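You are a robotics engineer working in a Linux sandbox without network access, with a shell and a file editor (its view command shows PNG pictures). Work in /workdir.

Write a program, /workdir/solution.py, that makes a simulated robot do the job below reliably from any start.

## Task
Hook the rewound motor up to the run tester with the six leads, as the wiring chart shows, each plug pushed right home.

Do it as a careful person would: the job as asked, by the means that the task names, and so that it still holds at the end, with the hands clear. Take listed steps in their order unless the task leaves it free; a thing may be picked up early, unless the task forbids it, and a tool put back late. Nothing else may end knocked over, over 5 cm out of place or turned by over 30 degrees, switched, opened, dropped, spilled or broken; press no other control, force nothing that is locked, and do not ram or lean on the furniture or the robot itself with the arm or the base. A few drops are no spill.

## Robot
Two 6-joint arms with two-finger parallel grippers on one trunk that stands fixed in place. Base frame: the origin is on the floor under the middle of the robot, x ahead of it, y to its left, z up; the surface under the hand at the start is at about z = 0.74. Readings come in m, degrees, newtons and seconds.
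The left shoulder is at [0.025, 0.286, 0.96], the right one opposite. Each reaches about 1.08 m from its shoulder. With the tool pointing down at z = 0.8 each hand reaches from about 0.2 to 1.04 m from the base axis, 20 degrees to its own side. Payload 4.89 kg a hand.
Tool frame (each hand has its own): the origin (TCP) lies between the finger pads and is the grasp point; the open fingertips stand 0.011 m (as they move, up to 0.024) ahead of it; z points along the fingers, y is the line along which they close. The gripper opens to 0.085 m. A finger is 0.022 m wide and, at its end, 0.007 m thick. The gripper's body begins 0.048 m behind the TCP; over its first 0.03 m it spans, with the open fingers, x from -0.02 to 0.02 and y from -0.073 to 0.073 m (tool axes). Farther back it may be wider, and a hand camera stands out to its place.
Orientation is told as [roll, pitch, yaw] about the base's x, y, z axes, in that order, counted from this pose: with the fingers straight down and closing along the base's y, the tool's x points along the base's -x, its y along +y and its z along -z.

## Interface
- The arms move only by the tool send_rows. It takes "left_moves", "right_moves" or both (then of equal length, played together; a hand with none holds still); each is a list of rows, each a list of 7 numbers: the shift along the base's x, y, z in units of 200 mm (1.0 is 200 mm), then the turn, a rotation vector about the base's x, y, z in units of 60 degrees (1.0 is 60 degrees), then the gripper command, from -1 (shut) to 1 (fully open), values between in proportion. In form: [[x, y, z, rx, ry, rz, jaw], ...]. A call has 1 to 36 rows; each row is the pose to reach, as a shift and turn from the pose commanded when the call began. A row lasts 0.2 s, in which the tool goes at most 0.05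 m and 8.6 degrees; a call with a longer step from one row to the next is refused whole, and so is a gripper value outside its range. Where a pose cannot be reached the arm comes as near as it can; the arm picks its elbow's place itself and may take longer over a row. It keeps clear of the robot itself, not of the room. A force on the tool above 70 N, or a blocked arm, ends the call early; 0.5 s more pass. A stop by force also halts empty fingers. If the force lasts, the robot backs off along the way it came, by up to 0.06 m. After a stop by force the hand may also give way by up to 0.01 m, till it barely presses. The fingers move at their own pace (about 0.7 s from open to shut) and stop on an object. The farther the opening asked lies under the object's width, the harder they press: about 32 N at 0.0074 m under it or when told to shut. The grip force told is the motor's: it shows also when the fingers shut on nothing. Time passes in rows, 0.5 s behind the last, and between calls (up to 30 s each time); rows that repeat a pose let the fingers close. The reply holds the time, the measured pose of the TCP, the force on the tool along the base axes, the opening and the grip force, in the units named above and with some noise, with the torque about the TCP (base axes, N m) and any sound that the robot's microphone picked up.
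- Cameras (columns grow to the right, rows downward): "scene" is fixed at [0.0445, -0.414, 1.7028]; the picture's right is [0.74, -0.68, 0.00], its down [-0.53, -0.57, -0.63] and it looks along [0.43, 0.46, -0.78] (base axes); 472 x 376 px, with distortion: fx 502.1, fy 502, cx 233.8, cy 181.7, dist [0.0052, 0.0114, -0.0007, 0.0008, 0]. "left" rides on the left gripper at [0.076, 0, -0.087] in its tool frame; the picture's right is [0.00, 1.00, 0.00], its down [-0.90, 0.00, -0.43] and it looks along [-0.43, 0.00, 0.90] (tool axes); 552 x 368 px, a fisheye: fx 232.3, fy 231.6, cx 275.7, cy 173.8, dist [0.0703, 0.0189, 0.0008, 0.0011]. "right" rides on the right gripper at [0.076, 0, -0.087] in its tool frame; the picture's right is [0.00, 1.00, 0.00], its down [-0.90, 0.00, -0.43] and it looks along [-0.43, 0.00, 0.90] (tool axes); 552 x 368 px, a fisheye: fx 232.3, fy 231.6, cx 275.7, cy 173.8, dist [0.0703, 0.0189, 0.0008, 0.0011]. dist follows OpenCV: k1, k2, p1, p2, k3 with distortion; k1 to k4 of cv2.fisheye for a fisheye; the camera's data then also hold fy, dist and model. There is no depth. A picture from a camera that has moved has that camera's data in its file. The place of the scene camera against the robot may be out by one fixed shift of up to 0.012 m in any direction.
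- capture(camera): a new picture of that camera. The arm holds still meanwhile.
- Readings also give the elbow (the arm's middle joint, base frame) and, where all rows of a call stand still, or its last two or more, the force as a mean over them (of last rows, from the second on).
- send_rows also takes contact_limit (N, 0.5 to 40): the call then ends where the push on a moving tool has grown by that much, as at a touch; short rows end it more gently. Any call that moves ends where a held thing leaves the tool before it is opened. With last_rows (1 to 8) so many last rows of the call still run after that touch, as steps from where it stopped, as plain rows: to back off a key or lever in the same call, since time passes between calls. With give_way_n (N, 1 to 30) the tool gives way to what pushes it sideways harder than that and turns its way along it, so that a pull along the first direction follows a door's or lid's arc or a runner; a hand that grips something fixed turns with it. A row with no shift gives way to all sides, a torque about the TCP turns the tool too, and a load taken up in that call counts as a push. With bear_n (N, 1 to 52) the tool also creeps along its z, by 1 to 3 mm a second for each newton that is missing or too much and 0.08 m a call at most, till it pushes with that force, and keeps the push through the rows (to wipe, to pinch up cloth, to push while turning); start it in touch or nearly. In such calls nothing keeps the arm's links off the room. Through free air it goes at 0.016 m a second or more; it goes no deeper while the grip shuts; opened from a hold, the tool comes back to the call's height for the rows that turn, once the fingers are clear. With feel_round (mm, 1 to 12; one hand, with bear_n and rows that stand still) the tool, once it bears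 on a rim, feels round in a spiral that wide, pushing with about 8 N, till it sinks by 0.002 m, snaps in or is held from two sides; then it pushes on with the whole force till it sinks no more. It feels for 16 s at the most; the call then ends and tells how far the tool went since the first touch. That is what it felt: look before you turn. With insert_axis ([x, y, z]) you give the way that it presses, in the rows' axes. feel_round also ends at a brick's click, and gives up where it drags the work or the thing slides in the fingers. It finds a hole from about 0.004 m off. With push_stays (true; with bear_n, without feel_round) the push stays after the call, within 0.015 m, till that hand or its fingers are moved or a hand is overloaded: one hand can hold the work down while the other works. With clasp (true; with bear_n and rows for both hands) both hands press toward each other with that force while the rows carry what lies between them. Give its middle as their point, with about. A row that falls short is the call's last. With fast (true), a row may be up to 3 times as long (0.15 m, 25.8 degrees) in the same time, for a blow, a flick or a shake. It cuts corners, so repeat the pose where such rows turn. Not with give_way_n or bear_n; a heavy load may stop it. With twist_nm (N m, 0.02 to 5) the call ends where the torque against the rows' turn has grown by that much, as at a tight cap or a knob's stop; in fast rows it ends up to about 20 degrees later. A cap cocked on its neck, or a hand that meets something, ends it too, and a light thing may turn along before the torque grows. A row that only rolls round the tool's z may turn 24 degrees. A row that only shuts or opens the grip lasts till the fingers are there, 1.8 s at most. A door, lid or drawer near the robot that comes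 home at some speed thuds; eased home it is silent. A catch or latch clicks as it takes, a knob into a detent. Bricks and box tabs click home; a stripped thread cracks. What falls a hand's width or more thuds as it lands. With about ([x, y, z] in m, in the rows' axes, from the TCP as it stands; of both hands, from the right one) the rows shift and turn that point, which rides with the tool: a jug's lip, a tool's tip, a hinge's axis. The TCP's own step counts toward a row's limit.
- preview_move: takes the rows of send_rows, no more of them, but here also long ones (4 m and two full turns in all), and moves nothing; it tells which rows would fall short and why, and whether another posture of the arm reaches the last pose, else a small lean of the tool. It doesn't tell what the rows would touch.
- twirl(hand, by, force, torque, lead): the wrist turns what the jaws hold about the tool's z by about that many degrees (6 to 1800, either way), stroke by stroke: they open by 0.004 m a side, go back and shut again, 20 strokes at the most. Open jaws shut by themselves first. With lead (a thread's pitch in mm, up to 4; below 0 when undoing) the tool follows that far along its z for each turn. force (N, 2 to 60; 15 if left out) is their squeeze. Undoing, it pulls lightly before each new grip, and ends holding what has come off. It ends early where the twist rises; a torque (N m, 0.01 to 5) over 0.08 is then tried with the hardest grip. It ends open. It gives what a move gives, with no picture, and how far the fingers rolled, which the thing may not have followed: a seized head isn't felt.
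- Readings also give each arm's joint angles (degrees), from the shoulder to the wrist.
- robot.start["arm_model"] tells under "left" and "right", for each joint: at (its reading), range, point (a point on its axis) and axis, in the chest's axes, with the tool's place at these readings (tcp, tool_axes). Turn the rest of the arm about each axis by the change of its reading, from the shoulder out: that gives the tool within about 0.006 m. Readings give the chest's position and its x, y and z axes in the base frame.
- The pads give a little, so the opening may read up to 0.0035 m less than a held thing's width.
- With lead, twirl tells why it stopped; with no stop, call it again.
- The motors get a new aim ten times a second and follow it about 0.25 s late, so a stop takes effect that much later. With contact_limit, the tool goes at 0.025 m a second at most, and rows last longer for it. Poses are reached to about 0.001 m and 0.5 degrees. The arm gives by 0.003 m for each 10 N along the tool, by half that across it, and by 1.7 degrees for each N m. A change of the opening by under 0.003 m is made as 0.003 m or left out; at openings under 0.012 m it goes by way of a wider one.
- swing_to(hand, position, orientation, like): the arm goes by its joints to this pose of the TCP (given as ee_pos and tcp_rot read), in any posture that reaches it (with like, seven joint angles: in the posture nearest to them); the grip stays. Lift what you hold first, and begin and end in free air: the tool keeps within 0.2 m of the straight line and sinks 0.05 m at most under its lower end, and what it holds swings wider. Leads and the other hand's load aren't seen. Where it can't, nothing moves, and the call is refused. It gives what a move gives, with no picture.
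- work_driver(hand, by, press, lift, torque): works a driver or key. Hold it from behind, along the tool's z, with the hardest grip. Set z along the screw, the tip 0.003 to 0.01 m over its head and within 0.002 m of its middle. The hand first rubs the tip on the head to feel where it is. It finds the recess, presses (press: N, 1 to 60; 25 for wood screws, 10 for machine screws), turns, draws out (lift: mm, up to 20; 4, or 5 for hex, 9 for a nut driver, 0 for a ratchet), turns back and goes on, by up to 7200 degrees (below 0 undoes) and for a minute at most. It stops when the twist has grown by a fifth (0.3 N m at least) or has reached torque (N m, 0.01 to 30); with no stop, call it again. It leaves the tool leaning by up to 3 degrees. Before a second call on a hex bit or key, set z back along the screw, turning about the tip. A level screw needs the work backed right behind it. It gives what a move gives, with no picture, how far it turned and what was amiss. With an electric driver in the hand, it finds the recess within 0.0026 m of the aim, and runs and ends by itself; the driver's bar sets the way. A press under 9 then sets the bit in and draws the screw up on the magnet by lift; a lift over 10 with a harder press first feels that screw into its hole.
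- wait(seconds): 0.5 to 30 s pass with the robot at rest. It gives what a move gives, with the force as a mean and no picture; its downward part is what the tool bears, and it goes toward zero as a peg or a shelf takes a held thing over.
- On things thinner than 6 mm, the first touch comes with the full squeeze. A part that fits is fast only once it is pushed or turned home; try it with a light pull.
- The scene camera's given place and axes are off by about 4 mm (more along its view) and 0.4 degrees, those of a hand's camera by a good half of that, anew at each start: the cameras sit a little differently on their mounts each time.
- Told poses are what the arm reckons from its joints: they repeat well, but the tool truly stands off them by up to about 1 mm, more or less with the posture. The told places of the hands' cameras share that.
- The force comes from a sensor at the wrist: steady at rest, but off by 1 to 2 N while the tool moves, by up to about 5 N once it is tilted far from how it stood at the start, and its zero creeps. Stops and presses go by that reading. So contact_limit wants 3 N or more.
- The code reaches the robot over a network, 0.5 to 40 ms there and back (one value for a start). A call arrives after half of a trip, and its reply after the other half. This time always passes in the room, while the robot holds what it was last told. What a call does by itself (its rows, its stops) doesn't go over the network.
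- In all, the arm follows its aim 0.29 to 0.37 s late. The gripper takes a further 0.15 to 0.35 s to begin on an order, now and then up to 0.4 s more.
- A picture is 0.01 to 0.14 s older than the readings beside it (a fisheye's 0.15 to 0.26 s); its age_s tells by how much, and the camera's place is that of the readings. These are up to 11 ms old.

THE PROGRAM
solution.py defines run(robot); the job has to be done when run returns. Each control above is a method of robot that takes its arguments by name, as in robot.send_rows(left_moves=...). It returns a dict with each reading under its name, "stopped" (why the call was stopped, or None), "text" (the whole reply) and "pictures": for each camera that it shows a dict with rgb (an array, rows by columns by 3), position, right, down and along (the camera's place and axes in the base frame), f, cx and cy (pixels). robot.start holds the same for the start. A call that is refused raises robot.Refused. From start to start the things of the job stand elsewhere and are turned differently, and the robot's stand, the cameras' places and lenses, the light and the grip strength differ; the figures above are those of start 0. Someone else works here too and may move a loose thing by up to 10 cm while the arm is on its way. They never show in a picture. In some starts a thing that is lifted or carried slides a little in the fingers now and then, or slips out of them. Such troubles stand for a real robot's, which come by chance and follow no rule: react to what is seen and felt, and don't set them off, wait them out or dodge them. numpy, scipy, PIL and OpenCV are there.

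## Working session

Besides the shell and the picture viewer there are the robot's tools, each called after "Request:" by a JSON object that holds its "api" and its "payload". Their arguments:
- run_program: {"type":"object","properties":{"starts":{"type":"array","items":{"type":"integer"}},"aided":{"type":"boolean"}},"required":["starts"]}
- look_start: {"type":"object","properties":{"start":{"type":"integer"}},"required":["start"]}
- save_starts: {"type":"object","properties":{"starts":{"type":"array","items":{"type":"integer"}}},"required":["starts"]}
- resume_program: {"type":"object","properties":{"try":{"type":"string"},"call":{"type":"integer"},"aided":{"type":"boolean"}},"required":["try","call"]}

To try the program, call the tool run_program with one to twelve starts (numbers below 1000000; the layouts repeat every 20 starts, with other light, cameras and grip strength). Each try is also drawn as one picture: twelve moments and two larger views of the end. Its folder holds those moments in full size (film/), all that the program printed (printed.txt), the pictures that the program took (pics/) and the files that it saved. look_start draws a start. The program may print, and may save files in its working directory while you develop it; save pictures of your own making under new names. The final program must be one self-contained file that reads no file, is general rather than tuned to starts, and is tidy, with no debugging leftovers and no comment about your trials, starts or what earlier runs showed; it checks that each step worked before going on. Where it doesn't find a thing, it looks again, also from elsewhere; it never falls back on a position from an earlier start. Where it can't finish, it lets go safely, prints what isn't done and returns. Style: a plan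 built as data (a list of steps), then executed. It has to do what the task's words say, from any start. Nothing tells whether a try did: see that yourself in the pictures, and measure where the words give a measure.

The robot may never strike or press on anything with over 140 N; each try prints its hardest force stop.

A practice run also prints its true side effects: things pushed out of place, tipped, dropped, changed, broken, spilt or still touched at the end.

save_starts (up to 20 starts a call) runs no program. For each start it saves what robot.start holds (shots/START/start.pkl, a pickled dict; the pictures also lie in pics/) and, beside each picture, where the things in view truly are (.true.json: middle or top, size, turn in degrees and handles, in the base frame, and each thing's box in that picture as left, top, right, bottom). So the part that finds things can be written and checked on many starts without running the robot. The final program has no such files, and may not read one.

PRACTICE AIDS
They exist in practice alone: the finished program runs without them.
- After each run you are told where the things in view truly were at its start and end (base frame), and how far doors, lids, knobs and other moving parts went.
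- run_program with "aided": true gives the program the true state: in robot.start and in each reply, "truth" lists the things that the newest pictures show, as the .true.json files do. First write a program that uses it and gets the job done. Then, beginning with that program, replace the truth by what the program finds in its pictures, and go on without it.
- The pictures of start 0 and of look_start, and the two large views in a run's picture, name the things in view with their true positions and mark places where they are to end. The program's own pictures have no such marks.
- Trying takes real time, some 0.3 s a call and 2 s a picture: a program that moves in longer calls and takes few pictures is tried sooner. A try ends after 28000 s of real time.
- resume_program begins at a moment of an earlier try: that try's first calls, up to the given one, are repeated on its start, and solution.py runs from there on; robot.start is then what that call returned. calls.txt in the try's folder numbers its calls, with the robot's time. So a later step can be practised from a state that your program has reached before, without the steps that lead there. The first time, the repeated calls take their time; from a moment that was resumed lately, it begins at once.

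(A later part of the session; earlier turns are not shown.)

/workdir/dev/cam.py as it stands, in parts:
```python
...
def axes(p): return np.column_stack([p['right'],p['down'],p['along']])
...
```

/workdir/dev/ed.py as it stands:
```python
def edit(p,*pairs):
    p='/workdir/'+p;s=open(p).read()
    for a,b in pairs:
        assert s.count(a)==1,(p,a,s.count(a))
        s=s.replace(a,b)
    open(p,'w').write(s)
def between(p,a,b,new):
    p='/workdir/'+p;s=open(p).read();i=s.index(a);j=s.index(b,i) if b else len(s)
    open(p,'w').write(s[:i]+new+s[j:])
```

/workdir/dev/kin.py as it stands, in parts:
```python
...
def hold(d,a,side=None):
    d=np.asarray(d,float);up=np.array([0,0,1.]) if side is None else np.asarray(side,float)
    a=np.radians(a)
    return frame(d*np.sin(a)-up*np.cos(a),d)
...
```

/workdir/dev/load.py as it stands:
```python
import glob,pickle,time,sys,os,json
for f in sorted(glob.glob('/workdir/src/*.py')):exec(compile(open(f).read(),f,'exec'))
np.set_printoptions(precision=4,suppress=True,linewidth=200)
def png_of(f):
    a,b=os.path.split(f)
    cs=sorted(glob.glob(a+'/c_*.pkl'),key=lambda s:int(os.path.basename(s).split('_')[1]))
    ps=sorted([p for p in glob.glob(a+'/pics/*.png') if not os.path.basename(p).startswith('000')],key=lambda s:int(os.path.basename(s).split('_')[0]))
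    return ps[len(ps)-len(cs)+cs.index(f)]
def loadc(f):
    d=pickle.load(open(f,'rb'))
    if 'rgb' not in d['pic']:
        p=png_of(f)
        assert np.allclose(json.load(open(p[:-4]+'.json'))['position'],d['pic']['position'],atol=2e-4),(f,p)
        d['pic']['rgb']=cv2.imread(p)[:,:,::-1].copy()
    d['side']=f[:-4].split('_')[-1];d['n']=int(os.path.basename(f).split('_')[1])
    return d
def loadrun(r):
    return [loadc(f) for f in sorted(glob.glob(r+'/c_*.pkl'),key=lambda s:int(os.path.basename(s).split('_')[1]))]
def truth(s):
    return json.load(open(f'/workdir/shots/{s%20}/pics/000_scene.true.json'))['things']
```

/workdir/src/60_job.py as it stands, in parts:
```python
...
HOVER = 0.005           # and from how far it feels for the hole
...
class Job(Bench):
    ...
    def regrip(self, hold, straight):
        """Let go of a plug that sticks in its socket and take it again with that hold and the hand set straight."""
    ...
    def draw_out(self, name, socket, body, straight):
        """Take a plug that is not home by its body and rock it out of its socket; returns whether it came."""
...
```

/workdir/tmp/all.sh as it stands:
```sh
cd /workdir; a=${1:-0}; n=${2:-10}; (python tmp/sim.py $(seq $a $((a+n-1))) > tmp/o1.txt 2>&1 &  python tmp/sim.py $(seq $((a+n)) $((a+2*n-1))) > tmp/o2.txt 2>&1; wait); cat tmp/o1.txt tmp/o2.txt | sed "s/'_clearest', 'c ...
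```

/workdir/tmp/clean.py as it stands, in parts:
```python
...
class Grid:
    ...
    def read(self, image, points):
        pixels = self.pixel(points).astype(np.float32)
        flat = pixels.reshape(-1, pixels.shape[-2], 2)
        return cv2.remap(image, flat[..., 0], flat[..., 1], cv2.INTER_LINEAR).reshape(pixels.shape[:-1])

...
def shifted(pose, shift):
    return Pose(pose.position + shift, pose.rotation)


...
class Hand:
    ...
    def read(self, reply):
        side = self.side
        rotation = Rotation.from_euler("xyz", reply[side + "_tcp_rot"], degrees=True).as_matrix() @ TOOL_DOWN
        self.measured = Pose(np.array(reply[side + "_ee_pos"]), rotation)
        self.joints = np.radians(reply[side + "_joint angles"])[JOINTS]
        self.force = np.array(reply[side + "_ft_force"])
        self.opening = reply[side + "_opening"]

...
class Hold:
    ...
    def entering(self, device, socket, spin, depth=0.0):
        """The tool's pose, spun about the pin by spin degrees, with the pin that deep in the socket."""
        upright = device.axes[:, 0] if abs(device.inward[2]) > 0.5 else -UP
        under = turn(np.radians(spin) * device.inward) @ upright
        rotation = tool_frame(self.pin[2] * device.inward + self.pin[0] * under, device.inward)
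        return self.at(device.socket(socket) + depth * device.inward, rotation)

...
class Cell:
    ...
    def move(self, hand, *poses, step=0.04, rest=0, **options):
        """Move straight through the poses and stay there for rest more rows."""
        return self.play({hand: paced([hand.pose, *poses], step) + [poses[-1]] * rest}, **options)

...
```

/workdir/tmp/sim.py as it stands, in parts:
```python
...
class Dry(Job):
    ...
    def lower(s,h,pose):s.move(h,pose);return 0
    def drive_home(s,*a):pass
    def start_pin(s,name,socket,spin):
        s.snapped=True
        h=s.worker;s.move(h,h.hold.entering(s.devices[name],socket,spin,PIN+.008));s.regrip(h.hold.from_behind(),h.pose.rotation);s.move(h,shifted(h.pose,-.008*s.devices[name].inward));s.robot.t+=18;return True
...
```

```bash
cd /workdir && cat src/10_head.py src/70_plan.py dev/hooks.py tmp/n.py
```

```text
"""Hook the motor up to the run tester with the six leads."""
import re
from collections import Counter, namedtuple
from contextlib import suppress
from itertools import product

import cv2
import numpy as np
from scipy.optimize import least_squares
from scipy.spatial.transform import Rotation

# ---------------------------------------------------------------- the things of the job (metres)

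TABLE = 0.74
PLUG_RADIUS, PIN_RADIUS = 0.006, 0.002
PIN, BODY, TAIL = 0.016, 0.028, 0.010
DISC_RADIUS = 0.009
COLOURS = ("red", "yellow", "green", "blue", "white")

# The wiring chart.
Lead = namedtuple("Lead", "colour motor tester")
LEADS = {
    "red": Lead("red", "U", "L1"),
    "yellow": Lead("yellow", "V", "L2"),
    "blue": Lead("blue", "W", "L3"),
    "green": Lead("green", "EARTH", "PE"),
    "first white": Lead("white", "P1", "T1"),
    "second white": Lead("white", "P2", "T2"),
}

# A device's frame: origin amid its sockets, x away from the robot, y to the left.
# Sockets are name: (x, y, colour); boxes are (x from, x to, y from, y to, height).
Model = namedtuple("Model", "height inward sockets boxes")
MODELS = {
    "motor": Model(
        0.1515, (0, 0, -1),
        {"U": (-0.023, 0.042, "red"), "V": (-0.023, 0.0, "yellow"), "W": (-0.023, -0.042, "blue"),
         "EARTH": (0.023, 0.042, "green"), "P1": (0.023, 0.0, "white"), "P2": (0.023, -0.042, "white")},
        ((-0.046, 0.056, -0.067, 0.067, 0.151), (-0.066, 0.072, -0.118, 0.082, 0.125),
         (-0.008, 0.014, 0.082, 0.122, 0.075))),
    "tester": Model(
        0.051, (1, 0, 0),
        {"L1": (0, 0.090, "red"), "L2": (0, 0.054, "yellow"), "L3": (0, 0.018, "blue"),
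         "PE": (0, -0.018, "green"), "T1": (0, -0.054, "white"), "T2": (0, -0.090, "white")},
        ((0.0, 0.14, -0.114, 0.114, 0.12),)),
}

# ---------------------------------------------------------------- geometry

UP = np.array([0.0, 0.0, 1.0])


def unit(v):
    v = np.asarray(v, float)
    return v / np.linalg.norm(v)


def heading(degrees):
    return np.array([np.cos(np.radians(degrees)), np.sin(np.radians(degrees)), 0.0])


def bearing(v):
    return float(np.degrees(np.arctan2(v[1], v[0])))


def wrap(degrees):
    return (degrees + 180.0) % 360.0 - 180.0


def turn(vector):
    """The rotation matrix of a rotation vector in radians."""
    return cv2.Rodrigues(np.asarray(vector, float))[0]


def turn_between(a, b):
    """The rotation vector, in radians, that takes orientation a to orientation b."""
    return Rotation.from_matrix(b @ a.T).as_rotvec()


def tool_frame(z, towards_x):
    z = unit(z)
    x = unit(towards_x - z * (towards_x @ z))
    return np.column_stack([x, np.cross(z, x), z])


class Device:
    """The motor or the tester, standing on the table at (x, y) and turned by yaw degrees."""

    def __init__(self, name, x, y, yaw):
        self.name, self.model = name, MODELS[name]
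        self.pose = np.array([x, y, yaw], float)
        self.origin = np.array([x, y, TABLE])
        self.axes = np.column_stack([heading(yaw), heading(yaw + 90), UP])
        self.inward = self.axes @ self.model.inward
        across = self.axes[:, 1]
        self.face_axes = across, np.cross(self.inward, across)

    def point(self, x, y, height=0.0):
        return self.origin + self.axes @ (x, y, height)

    def socket(self, name):
        x, y, _ = self.model.sockets[name]
        return self.point(x, y, self.model.height)

    def corners(self):
        return [np.array([self.point(x, y, z) for x in b[:2] for y in b[2:4] for z in (0, b[4])])
                for b in self.model.boxes]

    def distance(self, points):
        """The distance of each point from the device's boxes."""
        local = (np.atleast_2d(points) - self.origin) @ self.axes
        gaps = [np.maximum(np.maximum((b[0], b[2], -1) - local, local - (b[1], b[3], b[4])), 0)
                for b in self.model.boxes]
        return np.min([np.linalg.norm(g, axis=1) for g in gaps], axis=0)

    def hides(self, points, eye, margin=0.003):
        """Which of the points the device covers, seen from the eye."""
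        local = (points - self.origin) @ self.axes
        sight = (eye - points) @ self.axes + 1e-9
        hidden = False
        for b in self.model.boxes:
            low = (np.array([b[0], b[2], -1]) - margin - local) / sight
            high = (np.array([b[1], b[3], b[4]]) + margin - local) / sight
            enter, leave = np.minimum(low, high).max(-1), np.maximum(low, high).min(-1)
            hidden = hidden | ((enter < leave) & (leave > 0) & (enter < 1))
        return hidden



# ---------------------------------------------------------------- the plan

# Each step is a method of the job, its arguments, and how often it is tried. The tester's sockets are filled from
# left to right, so that no cord on its way to the motor crosses a socket that is still free.
Step = namedtuple("Step", "action arguments tries")
WIRING = [Step(action, (lead,), 8) for lead in LEADS for action in ("plug_tester", "plug_motor")]
PLAN = [
    Step("survey", (), 3),
    *WIRING,
    *WIRING,    # a second round takes up what the first one had to leave
    Step("withdraw", (), 3),
]


def perform(job, step):
    """Try a step until it works; returns None, or else what went wrong last."""
    trouble = None
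    for _ in range(step.tries):
        try:
            log("=====", step.action, *step.arguments)
            getattr(job, step.action)(*step.arguments)
            return None
        except Exception as setback:
            trouble = setback
            log("SETBACK", step.arguments, setback, "" if isinstance(setback, Setback) else "CRASH " + repr(__import__("traceback").format_exc()))
            log_picture(job.robot.capture(camera="scene"))
        try:
            job.recover()
        except Exception as setback:
            trouble = setback
            log("SETBACK in recover", setback, "" if isinstance(setback, Setback) else "CRASH " + repr(__import__("traceback").format_exc()))
    return trouble


def execute(job, plan):
    troubles = {}
    for step in plan:
        troubles[step] = perform(job, step)
        if not job.devices:
            break
    for step, trouble in troubles.items():
        if trouble:
            print("Not done: %s: %s" % (" ".join((step.action, *step.arguments)), trouble))


def run(robot):
    execute(Job(robot), PLAN)

# ---- dev hooks
import time, pickle, sys
_T0=time.time();_LOG=open('log.txt','w');_N=[0,0,0.]
def log(*a):
    _LOG.write(f'[{time.time()-_T0:5.0f}s c{_N[0]} t={_N[2]}] '+' '.join(str(x) for x in a)+'\n');_LOG.flush()
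def log_picture(p):pass
np.set_printoptions(precision=4,suppress=True,linewidth=200)
class Spy:
    def __init__(s,r): s.r=r;s.start=r.start;s.Refused=r.Refused;s.last=r.start
    def __getattr__(s,n):
        f=getattr(s.r,n)
        def g(**k):
            r=f(**k);_N[0]+=1
            if 't' in r:_N[2]=r['t'];s.last=r
            if n=='capture':
                c=k['camera'];p=dict(r['pictures'][c]);log('cap',c)
                p.pop('rgb');pickle.dump(dict(pic=p,last={a:b for a,b in s.last.items() if a!='pictures'},state=_STATE()),open(f'c_{_N[0]:03d}_{c}.pkl','wb'))
            else:
                hs=[h for h in('left','right') if h+'_moves' in k]
                x=' '.join(f"{h[0].upper()}{len(k[h+'_moves'])} p={r[h+'_ee_pos']} r={r[h+'_tcp_rot']} F={r[h+'_ft_force']} o={r[h+'_opening']}" for h in hs if h+'_ee_pos' in r)
                ex=[l[:160] for l in r['text'].split('\n') if not l.startswith(('left_','right_','chest','t:','left joints','right joints','stops so far'))]
                log(' ',n[:4],x,{a:b for a,b in k.items() if 'moves' not in a and a!='insert_axis'} or '',ex or '')
            return r
        return g
_CELL=[None]
def _STATE():
    c=_CELL[0]
    if c is None:return None
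    return dict(mounts={s:h.mount for s,h in c.hands.items()},devices={n:d.pose for n,d in c.devices.items()},plugged=list(c.plugged),holds={s:(h.hold.tilt,h.hold.back,h.hold.tip) for s,h in c.hands.items() if h.hold},loose={k:[tuple(p) for p in v] for k,v in getattr(c,'loose',{}).items()})
_ci=Cell.__init__
def _init(s,robot,*a,**k): _ci(s,robot,*a,**k);_CELL[0]=s
Cell.__init__=_init
NSTEPS=25
```

```bash
cd /workdir && cat src/40_arm.py src/50_cell.py
```

```text
# ---------------------------------------------------------------- the arms

JOINTS = [0, 1, 3, 4, 5, 6]
TOOL_DOWN = np.diag([-1.0, 1.0, -1.0])
FULL_OPENING = 0.085
PARKING = {"left": (-10, -21, 62, 41, 130, 0), "right": (-58, -21, 92, 71, 90, -58)}
CAMERA = np.array([0.076, 0.0, -0.087])
FINGER_CORNER = np.array([-0.011, 0.0, 0.0235])
# Balls (x, y, z, radius) that cover the nearly shut gripper; the first FINGER_BALLS are its fingertips.
FINGER_BALLS, UPPER_ARM_BALLS = 4, 5
GRIPPER = np.array(
    [(0, s * y, z, r) for y, z, r in ((0.008, 0.012, 0.012), (0.012, -0.010, 0.014), (0.026, -0.027, 0.015),
                                      (0.040, -0.044, 0.014), (0.053, -0.062, 0.015), (0.028, -0.072, 0.024))
     for s in (-1, 1)]
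    + [(0, 0, -0.10, 0.04), (0, 0, -0.14, 0.04), (0, 0, -0.18, 0.043), (0, 0, -0.242, 0.06),
       (0.083, 0, -0.102, 0.028), (0.05, 0, -0.12, 0.015)])

Pose = namedtuple("Pose", "position rotation")


def shifted(pose, shift):
    return Pose(pose.position + shift, pose.rotation)


def yawed(rotation, degrees):
    return turn(np.radians(degrees) * UP) @ rotation


class Kinematics:
    """One arm's joints, kept in the posture family that it starts in and away from its singular poses."""

    def __init__(self, start, side):
        model, chest = start["arm_model"][side], np.array(start["chest position"])
        self.home = np.radians(model["at"])[JOINTS]
        self.limits = np.radians(model["range"])[JOINTS]
        self.limits[2], self.limits[4] = np.radians((18, 158.5)), np.radians((18, 162))
        self.limits[1, 0] = np.radians(-50)
        self.blocked = []
        self.points = np.array(model["point"])[JOINTS] + chest
        self.axes = np.array([unit(model["axis"][j]) for j in JOINTS])
        self.tool = Pose(np.array(model["tcp"]) + chest,
                         Rotation.from_matrix(np.array(model["tool_axes"]).T).as_matrix())

    def forward(self, joints):
        """The tool's pose, and a point on and the direction of each joint's axis."""
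        rotation, shift, points, axes = np.eye(3), np.zeros(3), np.empty((6, 3)), np.empty((6, 3))
        for i, change in enumerate(joints - self.home):
            points[i], axes[i] = rotation @ self.points[i] + shift, rotation @ self.axes[i]
            rotation = rotation @ turn(self.axes[i] * change)
            shift = points[i] - rotation @ self.points[i]
        return Pose(rotation @ self.tool.position + shift, rotation @ self.tool.rotation), points, axes

    def inverse(self, pose, near=None):
        """The joints that reach the pose inside their ranges, or None."""
        joints = np.array(self.home if near is None else near)
        for _ in range(40):
            now, points, axes = self.forward(joints)
            error = np.r_[pose.position - now.position, 0.3 * cv2.Rodrigues(pose.rotation @ now.rotation.T)[0][:, 0]]
            if np.linalg.norm(error) < 2e-4:
                if near is None:
                    joints[5] = np.radians(wrap(np.degrees(joints[5])))
                return joints if self.slack(joints) > (3 if near is None else min(0.5, self.slack(near) - 1)) else None
            jacobian = np.vstack([np.cross(axes, now.position - points).T, 0.3 * axes.T])
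            change = np.linalg.solve(jacobian.T @ jacobian + 1e-4 * np.eye(6), jacobian.T @ error)
            joints += change * min(1, 0.5 / np.abs(change).max())
        return None

    def slack(self, joints):
        """How many degrees are left to the nearest end of a range, or to a posture that has proved blocked."""
        margins = [np.abs(joints - blocked).max() - np.radians(2) for blocked in self.blocked]
        return np.degrees(min(*(joints - self.limits[:, 0]), *(self.limits[:, 1] - joints), *margins))

    def raised(self, joints, rise):
        """The joints with which the tool stands that much higher, leaning as it comes and the arm no more stretched."""
        joints = np.array(joints)
        for _ in range(4):
            pose, points, axes = self.forward(joints)
            lifts = np.cross(axes, pose.position - points)[1:3, 2]
            free = lifts * (1, joints[2] > np.radians(100))
            joints[1:3] += free / (free @ free + 0.01) * rise / 4
        return joints

    def outward(self, position):
        """The level direction in which the arm points when its wrist is at the position."""
        offset = (self.tool.position - self.points[0]) @ self.axes[1] * np.sign(self.axes[1][1])
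        reach = (position - self.points[0])[:2]
        return heading(bearing(reach) - np.degrees(np.arcsin(offset / max(np.linalg.norm(reach), 0.2))))

    def balls(self, joints):
        """Balls (x, y, z, radius) that cover the gripper and the arm."""
        pose, points, axes = self.forward(joints)
        gripper = np.column_stack([pose.position + GRIPPER[:, :3] @ pose.rotation.T, GRIPPER[:, 3]])
        upper_end = points[2] + axes[1] * ((points[1] - points[2]) @ axes[1])
        links = [(points[1], upper_end, 0.07, UPPER_ARM_BALLS), (points[2], points[3], 0.06, 7),
                 (points[3], points[4], 0.06, 3)]
        return np.vstack([gripper] + [np.column_stack([np.linspace(a, b, n), np.full(n, radius)])
                                      for a, b, radius, n in links])


class Hand:
    """One arm: what it was last told and what it last read."""

    def __init__(self, robot, side):
        self.side, self.arm = side, Kinematics(robot.start, side)
        self.parking = self.arm.forward(np.radians(PARKING[side]))[0]
        self.parked = self.arm.balls(np.radians(PARKING[side]))
        self.mount = np.zeros(6)
        self.hold, self.lead, self.way_back = None, None, []
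        self.read(robot.start)
        self.idle = self.force
        self.pose, self.jaw = self.measured, 2 * min(self.opening / FULL_OPENING, 1) - 1

    def read(self, reply):
        side = self.side
        rotation = Rotation.from_euler("xyz", reply[side + "_tcp_rot"], degrees=True).as_matrix() @ TOOL_DOWN
        self.measured = Pose(np.array(reply[side + "_ee_pos"]), rotation)
        self.joints = np.radians(reply[side + "_joint angles"])[JOINTS]
        self.force = np.array(reply[side + "_ft_force"])
        self.opening = reply[side + "_opening"]

    def set_opening(self, opening):
        self.jaw = 2 * opening / FULL_OPENING - 1

    def rows(self, poses, longest_turn=168):
        """The rows of one call along the poses, as far as they turn the tool by less than that many degrees."""
        rows, turned = [], np.zeros(3)
        for pose in poses:
            short = turn_between(self.pose.rotation, pose.rotation)
            long = short * (1 - 2 * np.pi / max(np.linalg.norm(short), 1e-9))
            turned = min(short, long, key=lambda way: np.linalg.norm(way - turned))
            if rows and np.degrees(np.linalg.norm(turned)) > longest_turn:
                break
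            rows.append([*((pose.position - self.pose.position) / 0.2).tolist(), *(np.degrees(turned) / 60).tolist(),
                         float(self.jaw)])
        return rows

    def holding(self):
        return bool(self.hold) and self.hold.widths[0] < self.opening < self.hold.widths[1]

    def tip(self):
        return self.measured.position + self.measured.rotation @ self.hold.tip


def between(a, b, share):
    return Pose(a.position + (b.position - a.position) * share,
                turn(turn_between(a.rotation, b.rotation) * share) @ a.rotation)


def paced(poses, step=0.04, angle=8.0):
    """Evenly spaced rows along a line of poses, none longer than step metres or angle degrees."""
    marks = np.cumsum([0] + [max(np.linalg.norm(b.position - a.position) / step,
                                 np.degrees(np.linalg.norm(turn_between(a.rotation, b.rotation))) / angle, 1e-6)
                             for a, b in zip(poses, poses[1:])])
    places = np.interp(np.linspace(0, marks[-1], int(np.ceil(marks[-1])) + 1)[1:], marks, np.arange(len(poses)))
    firsts = np.minimum(places.astype(int), len(poses) - 2)
    return [between(poses[i], poses[i + 1], place - i) for i, place in zip(firsts, places)]


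def turning(points, first, last, yaw):
    """Poses along the points that go from the first orientation to the last by way of that yaw."""
    marks = np.cumsum([0, *(np.linalg.norm(np.diff(points, axis=0), axis=1) + 1e-6)])
    rest = turn_between(first, yawed(last, -yaw))
    places = np.union1d(marks, np.linspace(0, marks[-1], 13))
    return [Pose(np.array([np.interp(place, marks, axis) for axis in np.transpose(points)]),
                 yawed(turn(rest * place / marks[-1]) @ first, yaw * place / marks[-1])) for place in places]


def facing(azimuth, tilt):
    """The tool leaning tilt degrees from straight down, its fingers and its camera towards the azimuth."""
    ahead, tilt = heading(azimuth), np.radians(tilt)
    return tool_frame(ahead * np.sin(tilt) - UP * np.cos(tilt), ahead)


def viewpoint(target, distance, rotation):
    """The pose from which the hand's camera sees the target in the part of the picture free of fingers."""
    return Pose(target - rotation @ (CAMERA + distance * np.array([-0.21, 0, 0.98])), rotation)


class Hold:
    """How a plug sits in the fingers: their tilt, and their lowest corner's place behind its front and over its foot."""

    def __init__(self, tilt, back, lift=0.0007, widths=(0.0085, 0.0135)):
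        self.tilt, self.back, self.lift, self.widths = tilt, back, lift, widths
        self.pin = np.array([np.cos(np.radians(tilt)), 0, np.sin(np.radians(tilt))])
        self.under = np.array([-self.pin[2], 0, self.pin[0]])
        self.tip = FINGER_CORNER - (PLUG_RADIUS - lift) * self.under + (back + PIN) * self.pin

    def from_behind(self):
        """The hold on the plug's tail, with the fingers' front corners just behind its body."""
        ahead, _, above = -2 * FINGER_CORNER[0] * self.pin
        below_axis = 0.001 + max(45 - self.tilt, 0) / 12000
        return Hold(self.tilt, BODY + 0.002 + ahead, PLUG_RADIUS - below_axis - above, (0.003, 0.0085))

    def lying(self, plug, skew=0.0, aside=0.0):
        """The tool's pose, fingertips on the bench, about a lying plug."""
        rotation = facing(plug.azimuth + skew, self.tilt)
        spot = plug.centre + (BODY / 2 - self.back) * heading(plug.azimuth) + aside * rotation[:, 1]
        return Pose(np.r_[spot[:2], TABLE] - rotation @ FINGER_CORNER, rotation)

    def at(self, tip, rotation):
        """The tool's pose with the pin's tip at that point."""
        return Pose(tip - rotation @ self.tip, rotation)

    def azimuth(self, rotation):
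        """The way the pin points, or would point if it were pitched up level."""
        return bearing(rotation @ (self.pin - self.under))

    def entering(self, device, socket, spin, depth=0.0):
        """The tool's pose, spun about the pin by spin degrees, with the pin that deep in the socket."""
        upright = device.axes[:, 0] if abs(device.inward[2]) > 0.5 else -UP
        under = turn(np.radians(spin) * device.inward) @ upright
        rotation = tool_frame(self.pin[2] * device.inward + self.pin[0] * under, device.inward)
        return self.at(device.socket(socket) + depth * device.inward, rotation)

# ---------------------------------------------------------------- moving about the bench

TRUNK_RADIUS = 0.13
BASE_RADIUS = 0.15      # how near the wrist may come to the axis that the arm swings about
STAND = (0.18, 0.80)    # how far ahead and how high the plate under the arms reaches
# Ways round an obstacle: (rise, bow towards the robot) of a straight crossing, and degrees for each joint of a swing.
DETOURS = ((0, 0), (0.04, 0), (0.02, 0.06), (0.08, 0), (0.08, 0.08), (0.13, 0), (0.13, 0.12), (0.2, 0), (0.2, 0.12),
           (0.28, 0.06), (0.1, -0.08))
SWINGS = ((0, 0, 0, 0, 0, 0), (0, -20, 30, 0, 0, 0), (0, -15, 0, 0, 0, 0), (0, 0, -25, 0, 0, 0),
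          (20, -10, 10, 0, 0, 0), (-20, -10, 10, 0, 0, 0))


class Setback(Exception):
    """A step did not work this time."""


def ball_gaps(balls, others):
    """The gap from each ball to the nearest of the others."""
    return (np.linalg.norm(balls[:, None, :3] - others[:, :3], axis=2) - others[:, 3]).min(1) - balls[:, 3]


class Cell:
    """Both hands, what is known to stand on the bench, and safe moves among it."""

    def __init__(self, robot):
        self.robot = robot
        self.hands = {side: Hand(robot, side) for side in ("left", "right")}
        self.devices = {}
        self.plugged = set()
        self.snapped = False

    def other(self, hand):
        return self.hands["right" if hand.side == "left" else "left"]

    def middle(self):
        return np.mean([device.origin for device in self.devices.values()], axis=0)

    def look(self, hand):
        return View(self.robot.capture(camera=hand.side)["pictures"][hand.side], hand.mount)

    def play(self, paths, **options):
        """Send each hand along its rows of poses, in as many calls as that takes; returns the last reply."""
        count, first = max(len(path) for path in paths.values()), 0
        while first < count:
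            parts = {hand: [path[min(i, len(path) - 1)] for i in range(first, min(first + 36, count))]
                     for hand, path in paths.items()}
            rows = {hand: hand.rows(part) for hand, part in parts.items()}
            size = min(len(hand_rows) for hand_rows in rows.values())
            reply = self.robot.send_rows(**{hand.side + "_moves": rows[hand][:size] for hand in rows}, **options)
            self.snapped |= "snap" in reply["text"]
            for hand in self.hands.values():
                hand.read(reply)
            short = reply["stopped"] or "bear_n" in options or "as far as the arm can" in reply["text"]
            for hand, part in parts.items():
                hand.pose = hand.measured if short else part[size - 1]
            first = count if short else first + size
        return reply

    def move(self, hand, *poses, step=0.04, rest=0, **options):
        """Move straight through the poses and stay there for rest more rows."""
        return self.play({hand: paced([hand.pose, *poses], step) + [poses[-1]] * rest}, **options)

    def set_fingers(self, hand, opening):
        hand.set_opening(opening)
        return self.play({hand: [hand.pose]})

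    def clearance(self, hand, joints, others=None, fingers=True, cords=False):
        """The least gap between the arm and the room, the devices, the plugs in them and the other arm's balls."""
        balls = hand.arm.balls(joints)
        centres, radii = balls[:, :3], balls[:, 3]
        gaps = [centres[FINGER_BALLS:, 2] - radii[FINGER_BALLS:] - TABLE,
                (np.hypot(centres[:, 0], centres[:, 1]) - radii - TRUNK_RADIUS)[:len(GRIPPER)],
                np.linalg.norm((centres[-1:] - hand.arm.points[0])[:, :2], axis=1) - BASE_RADIUS,
                np.linalg.norm(np.maximum(centres[:, ::2] - STAND, 0), axis=1) - radii,
                ball_gaps(balls[:len(GRIPPER)], balls[len(GRIPPER):][:UPPER_ARM_BALLS]) - 0.025]
        others = self.other(hand).parked if others is None else others
        gaps.append(ball_gaps(balls, others) - 0.02)
        if len(self.devices) == len(MODELS):
            x, y, z = (centres - self.middle()).T
            chart = np.column_stack([0.17 + 0.25 * np.maximum(z - 0.1, 0) - x, np.abs(y) - 0.28, z - 0.48])
            gaps += [np.linalg.norm(np.maximum(chart, 0), axis=1) - radii, 0.675 - y - radii, 0.45 - x - radii]
        if not fingers:
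            centres, radii = centres[FINGER_BALLS:], radii[FINGER_BALLS:]
        elif hand.hold:
            tool = hand.arm.forward(joints)[0]
            centres, radii = np.vstack([centres, tool.position + tool.rotation @ hand.hold.tip]), np.r_[radii, 0.008]
        gaps += [device.distance(centres) - radii for device in self.devices.values()]
        for name, socket in self.plugged:
            device = self.devices[name]
            for out, radius in [(0.008, 0.007), (0.022, 0.007), (0.034, 0.005)] + [(0.055, 0.025)] * cords:
                gaps.append(np.linalg.norm(centres - device.socket(socket) + out * device.inward, axis=1)
                            - radii - radius)
        return min(gap.min() for gap in gaps)

    def room_at(self, hand, *poses, **options):
        """The least clearance at a few poses close together; minus one where one of them is out of reach."""
        joints, room = None, np.inf
        for pose in poses:
            joints = hand.arm.inverse(pose, joints)
            if joints is None or hand.arm.slack(joints) < 3.5:
                return -1.0
            room = min(room, self.clearance(hand, joints, **options))
        return room

    def room_along(self, hand, line):
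        """The arm's joints along a line of poses, and by how much it clears everything there more than it has to."""
        other = self.other(hand)
        others, path = other.arm.balls(other.joints), [hand.joints]
        for pose in line:
            path.append(hand.arm.inverse(pose, path[-1]))
            if path[-1] is None:
                return path, -np.inf
        gaps = np.array([self.clearance(hand, joints, others, cords=True) for joints in path])
        wanted = np.full(len(gaps), 0.015)
        wanted[:4] = np.minimum(wanted[:4], gaps[0] - 0.002)
        wanted[-4:] = np.minimum(wanted[-4:], gaps[-1] - 0.002)
        return path, min(gaps - wanted)

    def can_follow(self, hand, line, path):
        """Ask the robot whether its own body lets the hand follow the line, and note the posture where it doesn't."""
        text = self.robot.preview_move(**{hand.side + "_moves": hand.rows(line, 270)})["text"]
        short = re.search(r"row (\d+):", text)
        if short:
            log("PREVIEW", text[:200], np.degrees(path[int(short[1])]).round())
            hand.arm.blocked.append(path[int(short[1])])
        return not short

    def clearest(self, hand, lines):
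        """The first line of poses that keeps clear of everything, or else one that only brushes past cords."""
        tight = []
        for line in lines:
            path, room = self.room_along(hand, line)
            if room >= 0 and self.can_follow(hand, line, path):
                return line
            if -0.014 < room < 0:
                tight.append((room, line, path))
        for _, line, path in sorted(tight, key=lambda way: -way[0]):
            if self.can_follow(hand, line, path):
                return line
        raise Setback("there is no clear way for the %s hand" % hand.side)

    def routes(self, hand, goal, height):
        """Lines of poses to the goal: first straight ones that cross at that height or more, then swings of the joints."""
        start, first, last = hand.pose, hand.joints, hand.arm.inverse(goal)
        if last is None:
            return
        shares = np.linspace(0, 1, 13)
        rotations = [hand.arm.forward(first + (last - first) * share)[0].rotation for share in shares]
        rotations[0], rotations[-1] = start.rotation, goal.rotation
        for slant, (rise, bow) in product((0, 0.7), DETOURS):
            a, b = (p + max(height + rise - p[2], 0) * (UP - slant * hand.arm.outward(p))
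                    for p in (start.position, goal.position))
            crossing = [Pose(a + (b - a) * share + np.sin(np.pi * share) * np.array([-bow, 0, rise / 2]), rotation)
                        for share, rotation in zip(shares, rotations)]
            yield [between(start, crossing[0], 0.5), *crossing, between(crossing[-1], goal, 0.5), goal]
        for rise, swing in product((0.04, 0.12, 0.22), SWINGS):
            a, b = (hand.arm.raised(joints, max(height + rise - pose.position[2], 0))
                    for joints, pose in ((first, start), (last, goal)))
            crossing = [a + (b - a) * share + np.sin(np.pi * share) * np.radians(swing) for share in shares]
            yield [*(hand.arm.forward(joints)[0] for joints in ((first + a) / 2, *crossing, (b + last) / 2)), goal]

    def travel(self, goals, height=TABLE + 0.1, rest=2):
        """Take each hand to its goal by a clear route."""
        paths = {hand: paced([hand.pose, *self.clearest(hand, self.routes(hand, goal, height))]) + [goal] * rest
                 for hand, goal in goals.items()}
        reply = self.play(paths)
        for hand, goal in goals.items():
            if reply["stopped"] or np.linalg.norm(hand.measured.position - goal.position) > 0.01:
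                raise Setback("the %s hand did not arrive" % hand.side)
            if rest:
                hand.pose = hand.measured

    def park(self, hand):
        if np.linalg.norm(hand.pose.position - hand.parking.position) > 0.02:
            self.travel({hand: hand.parking}, height=TABLE + 0.25, rest=0)
```

```bash
cd /workdir && python - <<'E'
exec(open('/workdir/dev/ed.py').read())
edit('tmp/sim.py',("    def drive_home(s,*a):pass\n    def start_pin(s,name,socket,spin):","    def drive_home(s,name,socket,straight):\n        s.tries=getattr(s,'tries',0)+1;return not(os.environ.get('RETRY') and name=='motor' and s.tries%4)\n    def draw_out(s,name,socket,body,straight):\n        s.regrip(body,straight);s.move(s.worker,shifted(s.worker.pose,-.016*s.devices[name].inward));return True\n    def start_pin(s,name,socket,spin,sweep):\n        h=s.worker;hover=h.hold.entering(s.devices[name],socket,spin,-HOVER)\n        for x in sweep:s.move(h,shifted(hover,x*s.devices[name].axes[:,0]),step=.012)"))
E
(N=2 sh tmp/all.sh 0 3; echo; RETRY=1 N=3 sh tmp/all.sh 6 3) 2>&1 | cut -c1-260; tail -5 runs/040_start80/calls.txt | cut -c1-400; sed -n 1000,1006p runs/040_start80/calls.txt | cut -c1-300
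```

```text
0 [] 1 [w2] 2 [w2] 3 [w2] 4 [w2] 5 [] 
6 [w2] 7 [w2] 8 [w2] 9 [green, w2] 10 [w2] 11 [w2]  
   UNREACH right (plug_motor, (green,)) move start_pin [0.7843 0.2513 0.9454] [ 41.  69.  23. 119. 113.  38.] 

   UNREACH right (plug_motor, (green,)) carry insert [0.7773 0.2515 0.9754] [ 40.  64.  26. 118. 113.  37.] 

   UNREACH right (plug_motor, (green,)) move start_pin [0.7773 0.2515 0.9654] [ 40.  64.  26. 118. 113.  37.]
1028 1477.0 s send_rows
1029 1477.0 s capture
1030 1477.1 s preview_move
1031 1481.9 s send_rows
1032 1482.0 s capture
1000 1440.4 s send_rows
1001 1441.7 s send_rows
1002 1443.1 s send_rows
1003 1444.3 s send_rows
1004 1445.6 s send_rows
1005 1446.9 s send_rows
1006 1448.2 s send_rows
```

```bash
cd /workdir && cat src/55_bench.py; cat tmp/p2.py; cat tmp/fin.py; cat dev/sum.py
```

```text
# ---------------------------------------------------------------- keeping track of what lies on the bench

NARROW = 0.021
GROUND = Grid((0.1, 1.0), (-0.8, 0.8), TABLE + PLUG_RADIUS, 0.005)
# Where to look for a lost plug, from the point midway between the devices.
SWEEP = ((-0.13, -0.44), (-0.15, -0.24), (-0.15, -0.04), (-0.15, 0.16), (-0.12, -0.56), (0.05, -0.42), (-0.15, 0.36),
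         (0.04, 0.4), (0.02, 0.0))
# From where a device is looked at once plugs stand in it: (azimuth, tilt) of the hand.
LOOKS = {"motor": ((30, 12), (100, 12), (170, 12)), "tester": ((0, 35), (-50, 25), (50, 25))}


class Bench(Cell):
    """Looking: where the devices stand and where the leads lie."""

    def __init__(self, robot):
        super().__init__(robot)
        self.loose = {lead: [] for lead in LEADS}
        self.last_seen = {}
        self.searches = 0
        self.lying = {colour: np.zeros(GROUND.shape, bool) for colour in COLOURS}

    def survey(self):
        """Find both devices, measure how the hands' cameras sit, and note where the leads lie."""
        for hand in self.hands.values():
            hand.set_opening(NARROW)
        views = []
        for x, y in ((0.46, 0.21), (0.62, 0.27), (0.78, 0.21), (0.40, 0.4), (0.62, 0.16)):
            self.travel({hand: Pose(np.array([x, y * side, 1.04]), facing(180, 0))
                         for hand, side in zip(self.hands.values(), (1, -1))})
            views += [(hand.side, self.look(hand)) for hand in self.hands.values()]
            found = {name: locate_device(name, [view for _, view in views]) for name in MODELS if len(views) > 2}
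            if found and all(found.values()):
                break
        else:
            raise Setback("the motor or the tester is not to be seen")
        self.devices, overviews = found, list(views)
        for hand in self.hands.values():
            views += [(hand.side, view) for view in self.circle_devices(hand)]
        mounts, self.devices = calibrate(self.devices, [
            (side, name, sighting) for side, view in views for name, device in self.devices.items()
            for sighting in find_discs(view, device, 0.009)])
        for side, mount in mounts.items():
            self.hands[side].mount = mount
        log("mounts", mounts, {n: d.pose for n, d in self.devices.items()})
        flats = [Flat(view.remounted(mounts[side]), view.position, 0.36, self.devices.values())
                 for side, view in overviews]
        for flat in reversed(flats):
            self.note_cords(flat)
        self.sort_plugs(flats)
        log("loose", {k: [(p.centre[:2], round(p.azimuth), round(p.score, 2)) for p in v] for k, v in self.loose.items()})

    def circle_devices(self, hand):
        """Close views of both devices from several sides."""
        motor, tester = self.devices["motor"], self.devices["tester"]
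        panel, face = motor.point(0, 0, motor.model.height), tester.point(-0.06, 0, tester.model.height)
        side = 1 if hand.side == "left" else -1
        stations = [(face, 0.17, tester.pose[2], 40), (face, 0.2, tester.pose[2] + 60 * side, 25),
                    (panel, 0.17, 30 * side, 12), (panel, 0.17, 100 * side, 12), (panel, 0.18, 180, 5)]
        self.park(self.other(hand))
        for target, distance, azimuth, tilt in stations:
            pose = viewpoint(target, distance, facing(azimuth, tilt))
            if self.room_at(hand, pose) > 0.02:
                self.travel({hand: pose})
                yield self.look(hand)

    def on_bench(self, points):
        x, y, _ = np.moveaxis(points - self.middle(), -1, 0)
        return (-0.32 < x) & (x < 0.17) & (np.abs(y) < 0.66)

    def sort_plugs(self, flats):
        """Give each lead the plugs of its colour that lie together; of like leads, the right one comes first."""
        for colour in COLOURS:
            plugs = distinct([plug for flat in flats for plug in flat.plugs(colour) if self.on_bench(plug.centre)], 0.011)
            leads, groups = [lead for lead in LEADS if LEADS[lead].colour == colour], []
            while plugs and len(groups) < len(leads):
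                near = [np.linalg.norm(plug.centre - plugs[0].centre) < 0.15 for plug in plugs]
                groups.append([plug for plug, close in zip(plugs, near) if close][:2])
                plugs = [plug for plug, close in zip(plugs, near) if not close]
            self.loose.update(zip(leads, sorted(groups, key=lambda group: group[0].centre[1])))

    def note_cords(self, flat):
        points = GROUND.points()
        seen = flat.grid.read(flat.seen.astype(np.float32), points) > 0.9
        for colour, lying in self.lying.items():
            lying[seen] = flat.grid.read(cv2.dilate(flat.maps[colour], flat.grid.disc(0.005)), points)[seen] > 0.5

    def note_plugs(self, lead, flat):
        """Bring the lead's known loose plugs up to date with a view; returns those that it shows."""
        eye, colour = flat.view.position, LEADS[lead].colour
        taken = [self.devices[name].socket(socket) - 0.016 * self.devices[name].inward for name, socket in self.plugged
                 if MODELS[name].sockets[socket][2] == colour]
        taken += [plug.centre for other in LEADS if other != lead for plug in self.loose[other] if plug.colour == colour]
        shown = [plug for plug in flat.plugs(colour) if self.on_bench(plug.centre) and plug.score > 0.75
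                 and all(np.linalg.norm(np.cross(unit(plug.centre - eye), point - eye)) > 0.018 for point in taken)]
        unseen = [plug for plug in self.loose[lead] if not flat.shows(plug.centre)]
        self.loose[lead] = distinct(shown + unseen, 0.011)[:2 - len(self.plugged_ends(lead))]
        log("shown", lead, [(p.centre[:2], round(p.azimuth), round(p.score, 2)) for p in flat.plugs(colour)])
        return [plug for plug in self.loose[lead] if any(plug is other for other in shown)]

    def plugged_ends(self, lead):
        return [name for name in MODELS if (name, getattr(LEADS[lead], name)) in self.plugged]

    def vantage(self, hand, point, azimuth):
        """A pose from which the hand sees the point from straight above, or None."""
        poses = (viewpoint(point, distance, facing(azimuth + change, 12))
                 for change in (0, 30, -30, 60, -60, 100, -100, 140, -140, 180) for distance in (0.23, 0.28, 0.34))
        return next((pose for pose in poses if self.room_at(hand, pose, cords=True) > 0.02), None)

    def viewer(self, point, azimuth):
        """A hand that can look down on the point, or None."""
        hands = sorted(self.hands.values(), key=lambda hand: (hand.side == "left") == (point[1] < self.middle()[1] + 0.12))
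        return next((hand for hand in hands if self.vantage(hand, point, azimuth)), None)

    def inspect(self, hand, point, azimuth, half=0.16):
        """A flat view of the bench round the point."""
        pose = self.vantage(hand, point, azimuth)
        if pose is None:
            raise Setback("a place on the bench cannot be looked at")
        self.park(self.other(hand))
        self.travel({hand: pose}, height=pose.position[2])
        flat = Flat(self.look(hand), point, half, self.devices.values())
        self.note_cords(flat)
        return flat

    def search(self, lead):
        """Look for the lead's loose plugs where it was last seen, then all over the bench; returns whether one shows."""
        places = [self.middle() + (x, y, PLUG_RADIUS) for x, y in SWEEP]
        if lead in self.last_seen:
            last = np.r_[self.last_seen[lead][:2], GROUND.z]
            places = [last] + sorted(places, key=lambda place: np.linalg.norm(place - last))
        self.searches += 1
        azimuth = 90 * (self.searches % 2)
        for place in places:
            viewer = self.viewer(place, azimuth)
            with suppress(Setback):
                if viewer and self.note_plugs(lead, self.inspect(viewer, place, azimuth, 0.25)):
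                    return True
        return False

    def free_bench(self, lead):
        """A map of the distance from the cords of other colours."""
        others = np.any([lying for colour, lying in self.lying.items() if colour != LEADS[lead].colour], axis=0)
        return cv2.distanceTransform((~others).astype(np.uint8), cv2.DIST_L2, 5) * GROUND.step

    def bare_cord(self, lead, avoid):
        """The spot where the lead's cord lies most in the open, away from the spots to avoid; or None."""
        lying = self.lying[LEADS[lead].colour] & self.on_bench(GROUND.points())
        points = GROUND.points()[lying]
        worth = np.minimum(self.free_bench(lead)[lying], 0.04)
        worth += 0.4 * np.min([np.minimum(device.distance(points), 0.1) for device in self.devices.values()], axis=0)
        worth -= 0.15 * np.linalg.norm((points - self.last_seen.get(lead, self.middle()))[:, :2], axis=1)
        if self.plugged_ends(lead):
            reach = np.linalg.norm(points - self.devices["tester"].socket(LEADS[lead].tester), axis=1)
            worth = np.where(reach > 0.14, worth + 0.35 * reach, -np.inf)
        for spot, radius in avoid:
            worth[np.linalg.norm((points - spot)[:, :2], axis=1) < radius] = -np.inf
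        return points[np.argmax(worth)] if np.isfinite(worth).any() else None

    def free_discs(self, device, views):
        return [sighting for view in views for sighting in find_discs(view, device, 0.009)
                if (device.name, sighting[1]) not in self.plugged]

    def correct(self, hand, name):
        """Correct a device's place by what the hand sees of its free sockets now; returns whether it sees any."""
        device = self.devices[name]
        sightings = self.free_discs(device, [self.look(hand)])
        self.devices[name], agreeing = fit_device(device, sightings, 0.5)
        log("recheck", [s[1] for s in sightings], agreeing, (self.devices[name].pose - device.pose) * (1000, 1000, 1))
        return agreeing > 0

    def check(self, hand, name):
        """Look at a device's free sockets; unless they are where expected, find its place anew from several sides."""
        device, views = self.devices[name], []
        target = device.point(0, 0, device.model.height) - 0.03 * device.inward * (1, 1, 0)
        for azimuth, tilt in LOOKS[name]:
            poses = (viewpoint(target, distance, facing(azimuth, tilt)) for distance in (0.25, 0.29))
            pose = next((pose for pose in poses if self.room_at(hand, pose, cords=True) > 0.02), None)
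            if pose:
                self.park(self.other(hand))
                self.travel({hand: pose}, height=pose.position[2])
                views.append(self.look(hand))
                sightings = self.free_discs(device, views)
                fitted, agreeing = fit_device(device, sightings, 0.2)
                log("check", name, [s[1] for s in sightings], agreeing, (fitted.pose - device.pose) * (1000, 1000, 1))
                if agreeing and max(np.linalg.norm(fitted.socket(s[1]) - device.socket(s[1])) for s in sightings) < 0.002:
                    return
        if views:
            self.devices[name] = fitted if agreeing >= 2 else locate_device(name, views) or device
exec(open('/workdir/dev/load.py').read())
import re
lead,sock=sys.argv[1:3];ims=[]
for r in sys.argv[3:]:
    L=open(f'runs/{r}/log.txt').read().split('\n');step=None;n=None
    for k,l in enumerate(L):
        if '=====' in l:step=l.split('=====')[1].strip()
        if step=='plug_motor '+lead and 'cap right' in l:n=re.search(r' c(\d+) ',l)[1]
    d=loadc(f'runs/{r}/c_{int(n):03d}_right.pkl');st=d['state'];m=Device('motor',*st['devices']['motor'])
    v=View(d['pic'],st['mounts']['right']);S=m.socket(sock)
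    w=unit(S+.014*UP-v.position);a=unit(np.cross(w,UP));b=np.cross(a,w);t=np.arange(-.028,.028,.00017)
    P=S+.014*UP+t[None,:,None]*a-t[:,None,None]*b
    im=np.clip(v.sample(P),0,255).astype(np.uint8)[:,:,::-1].copy()
    for h in(0,.028):
        for ph in range(0,360,20):
            q=S+h*UP+.006*heading(ph);ray=q-v.position;q=v.position+ray*((S+.014*UP-v.position)@w)/(ray@w)-S-.014*UP
            cv2.circle(im,(int((q@a+.028)/.00017),int((.028-q@b)/.00017)),1,(255,0,255),-1)
    cv2.putText(im,'%s c%s'%(r[9:],n),(5,16),0,.5,(255,0,255),2);ims.append(im)
while len(ims)%4: ims.append(ims[0]*0)
cv2.imwrite('tmp/m.png',np.vstack([np.hstack(ims[i:i+4]) for i in range(0,len(ims),4)]))
import re,glob,sys
tab={}
for f in sorted(glob.glob('runs/%s*/log.txt'%sys.argv[1])):
    s=f.split('start')[1].split('/')[0];step=None
    for l in open(f):
        if '=====' in l: step=l.split('=====')[1].strip()
        m=re.search(r'send R\d+ .* o=([\d.]+)',l)
        if m:o=float(m[1])
        m=re.search(r'WOBBLE ([\d.]+) ([\d.]+)',l)
        if m:F=float(m[2])
        m=re.search(r'SEAT ([\d.]+) ([\d.]+)',l)
        if m:tab.setdefault(s,{})[step]='%4.1f%+.1f/%2.0f/%.1f'%(float(m[2]),float(m[2])-float(m[1]),F,o*1000)
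for dev in('motor','tester'):
    print(dev)
    for s,t in tab.items():print(s,'  '.join(t.get('plug_%s %s'%(dev,c),'-') for c in('red','yellow','blue','green','first white','second white')))
# compact summary of a run's log: sum.py run [extra pattern]; only steps with events are listed
import sys,re,glob
pat=re.compile('=====|SETBACK|^TOW|^BRING'+('|'+sys.argv[2] if len(sys.argv)>2 else ''))
for f in sorted(glob.glob(f'/workdir/runs/{sys.argv[1]}*/log.txt')):
    steps=[]
    for l in open(f):
        m=re.match(r'\[ *\d+s c(\d+) t=([\d.]+)\] +(.*)',l)
        if m and pat.search(m[3]):
            x=re.sub(r'np\.float\d+\(([^)]*)\)',r'\1',m[3]);x=re.sub(r'(\d\.\d{3})\d+',r'\1',x).replace('array','').replace('plug_','').replace("'",'').replace('first white','w1').replace('second white','w2')
            if '=====' in x:
                n=x[6:]
                if not steps or steps[-1][0]!=n:steps.append([n,m[1],[]])
            else:
                x=re.sub(r'SETBACK \(.*?\) ','',x).replace('there is no clear way for the','NCW').replace('the ','').replace('BRING OUT','B').strip()
                if 'CRASH' in x:x=x[:60]+' ... '+x[-260:]
                e=steps[-1][2]
                if e and e[-1][1]==x:e[-1][2]+=1
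                else:e.append([m[1],x,1])
    print('##',f.split('/')[3])
    for n,c,e in steps:
        if e and not(n=='tester w2' and [x[1] for x in e]==['B']) and 'other end' not in e[0][1]:print(' ',c,n+':',' | '.join(f"{a} {b}"+(f' x{k}' if k>1 else '') for a,b,k in e))
```

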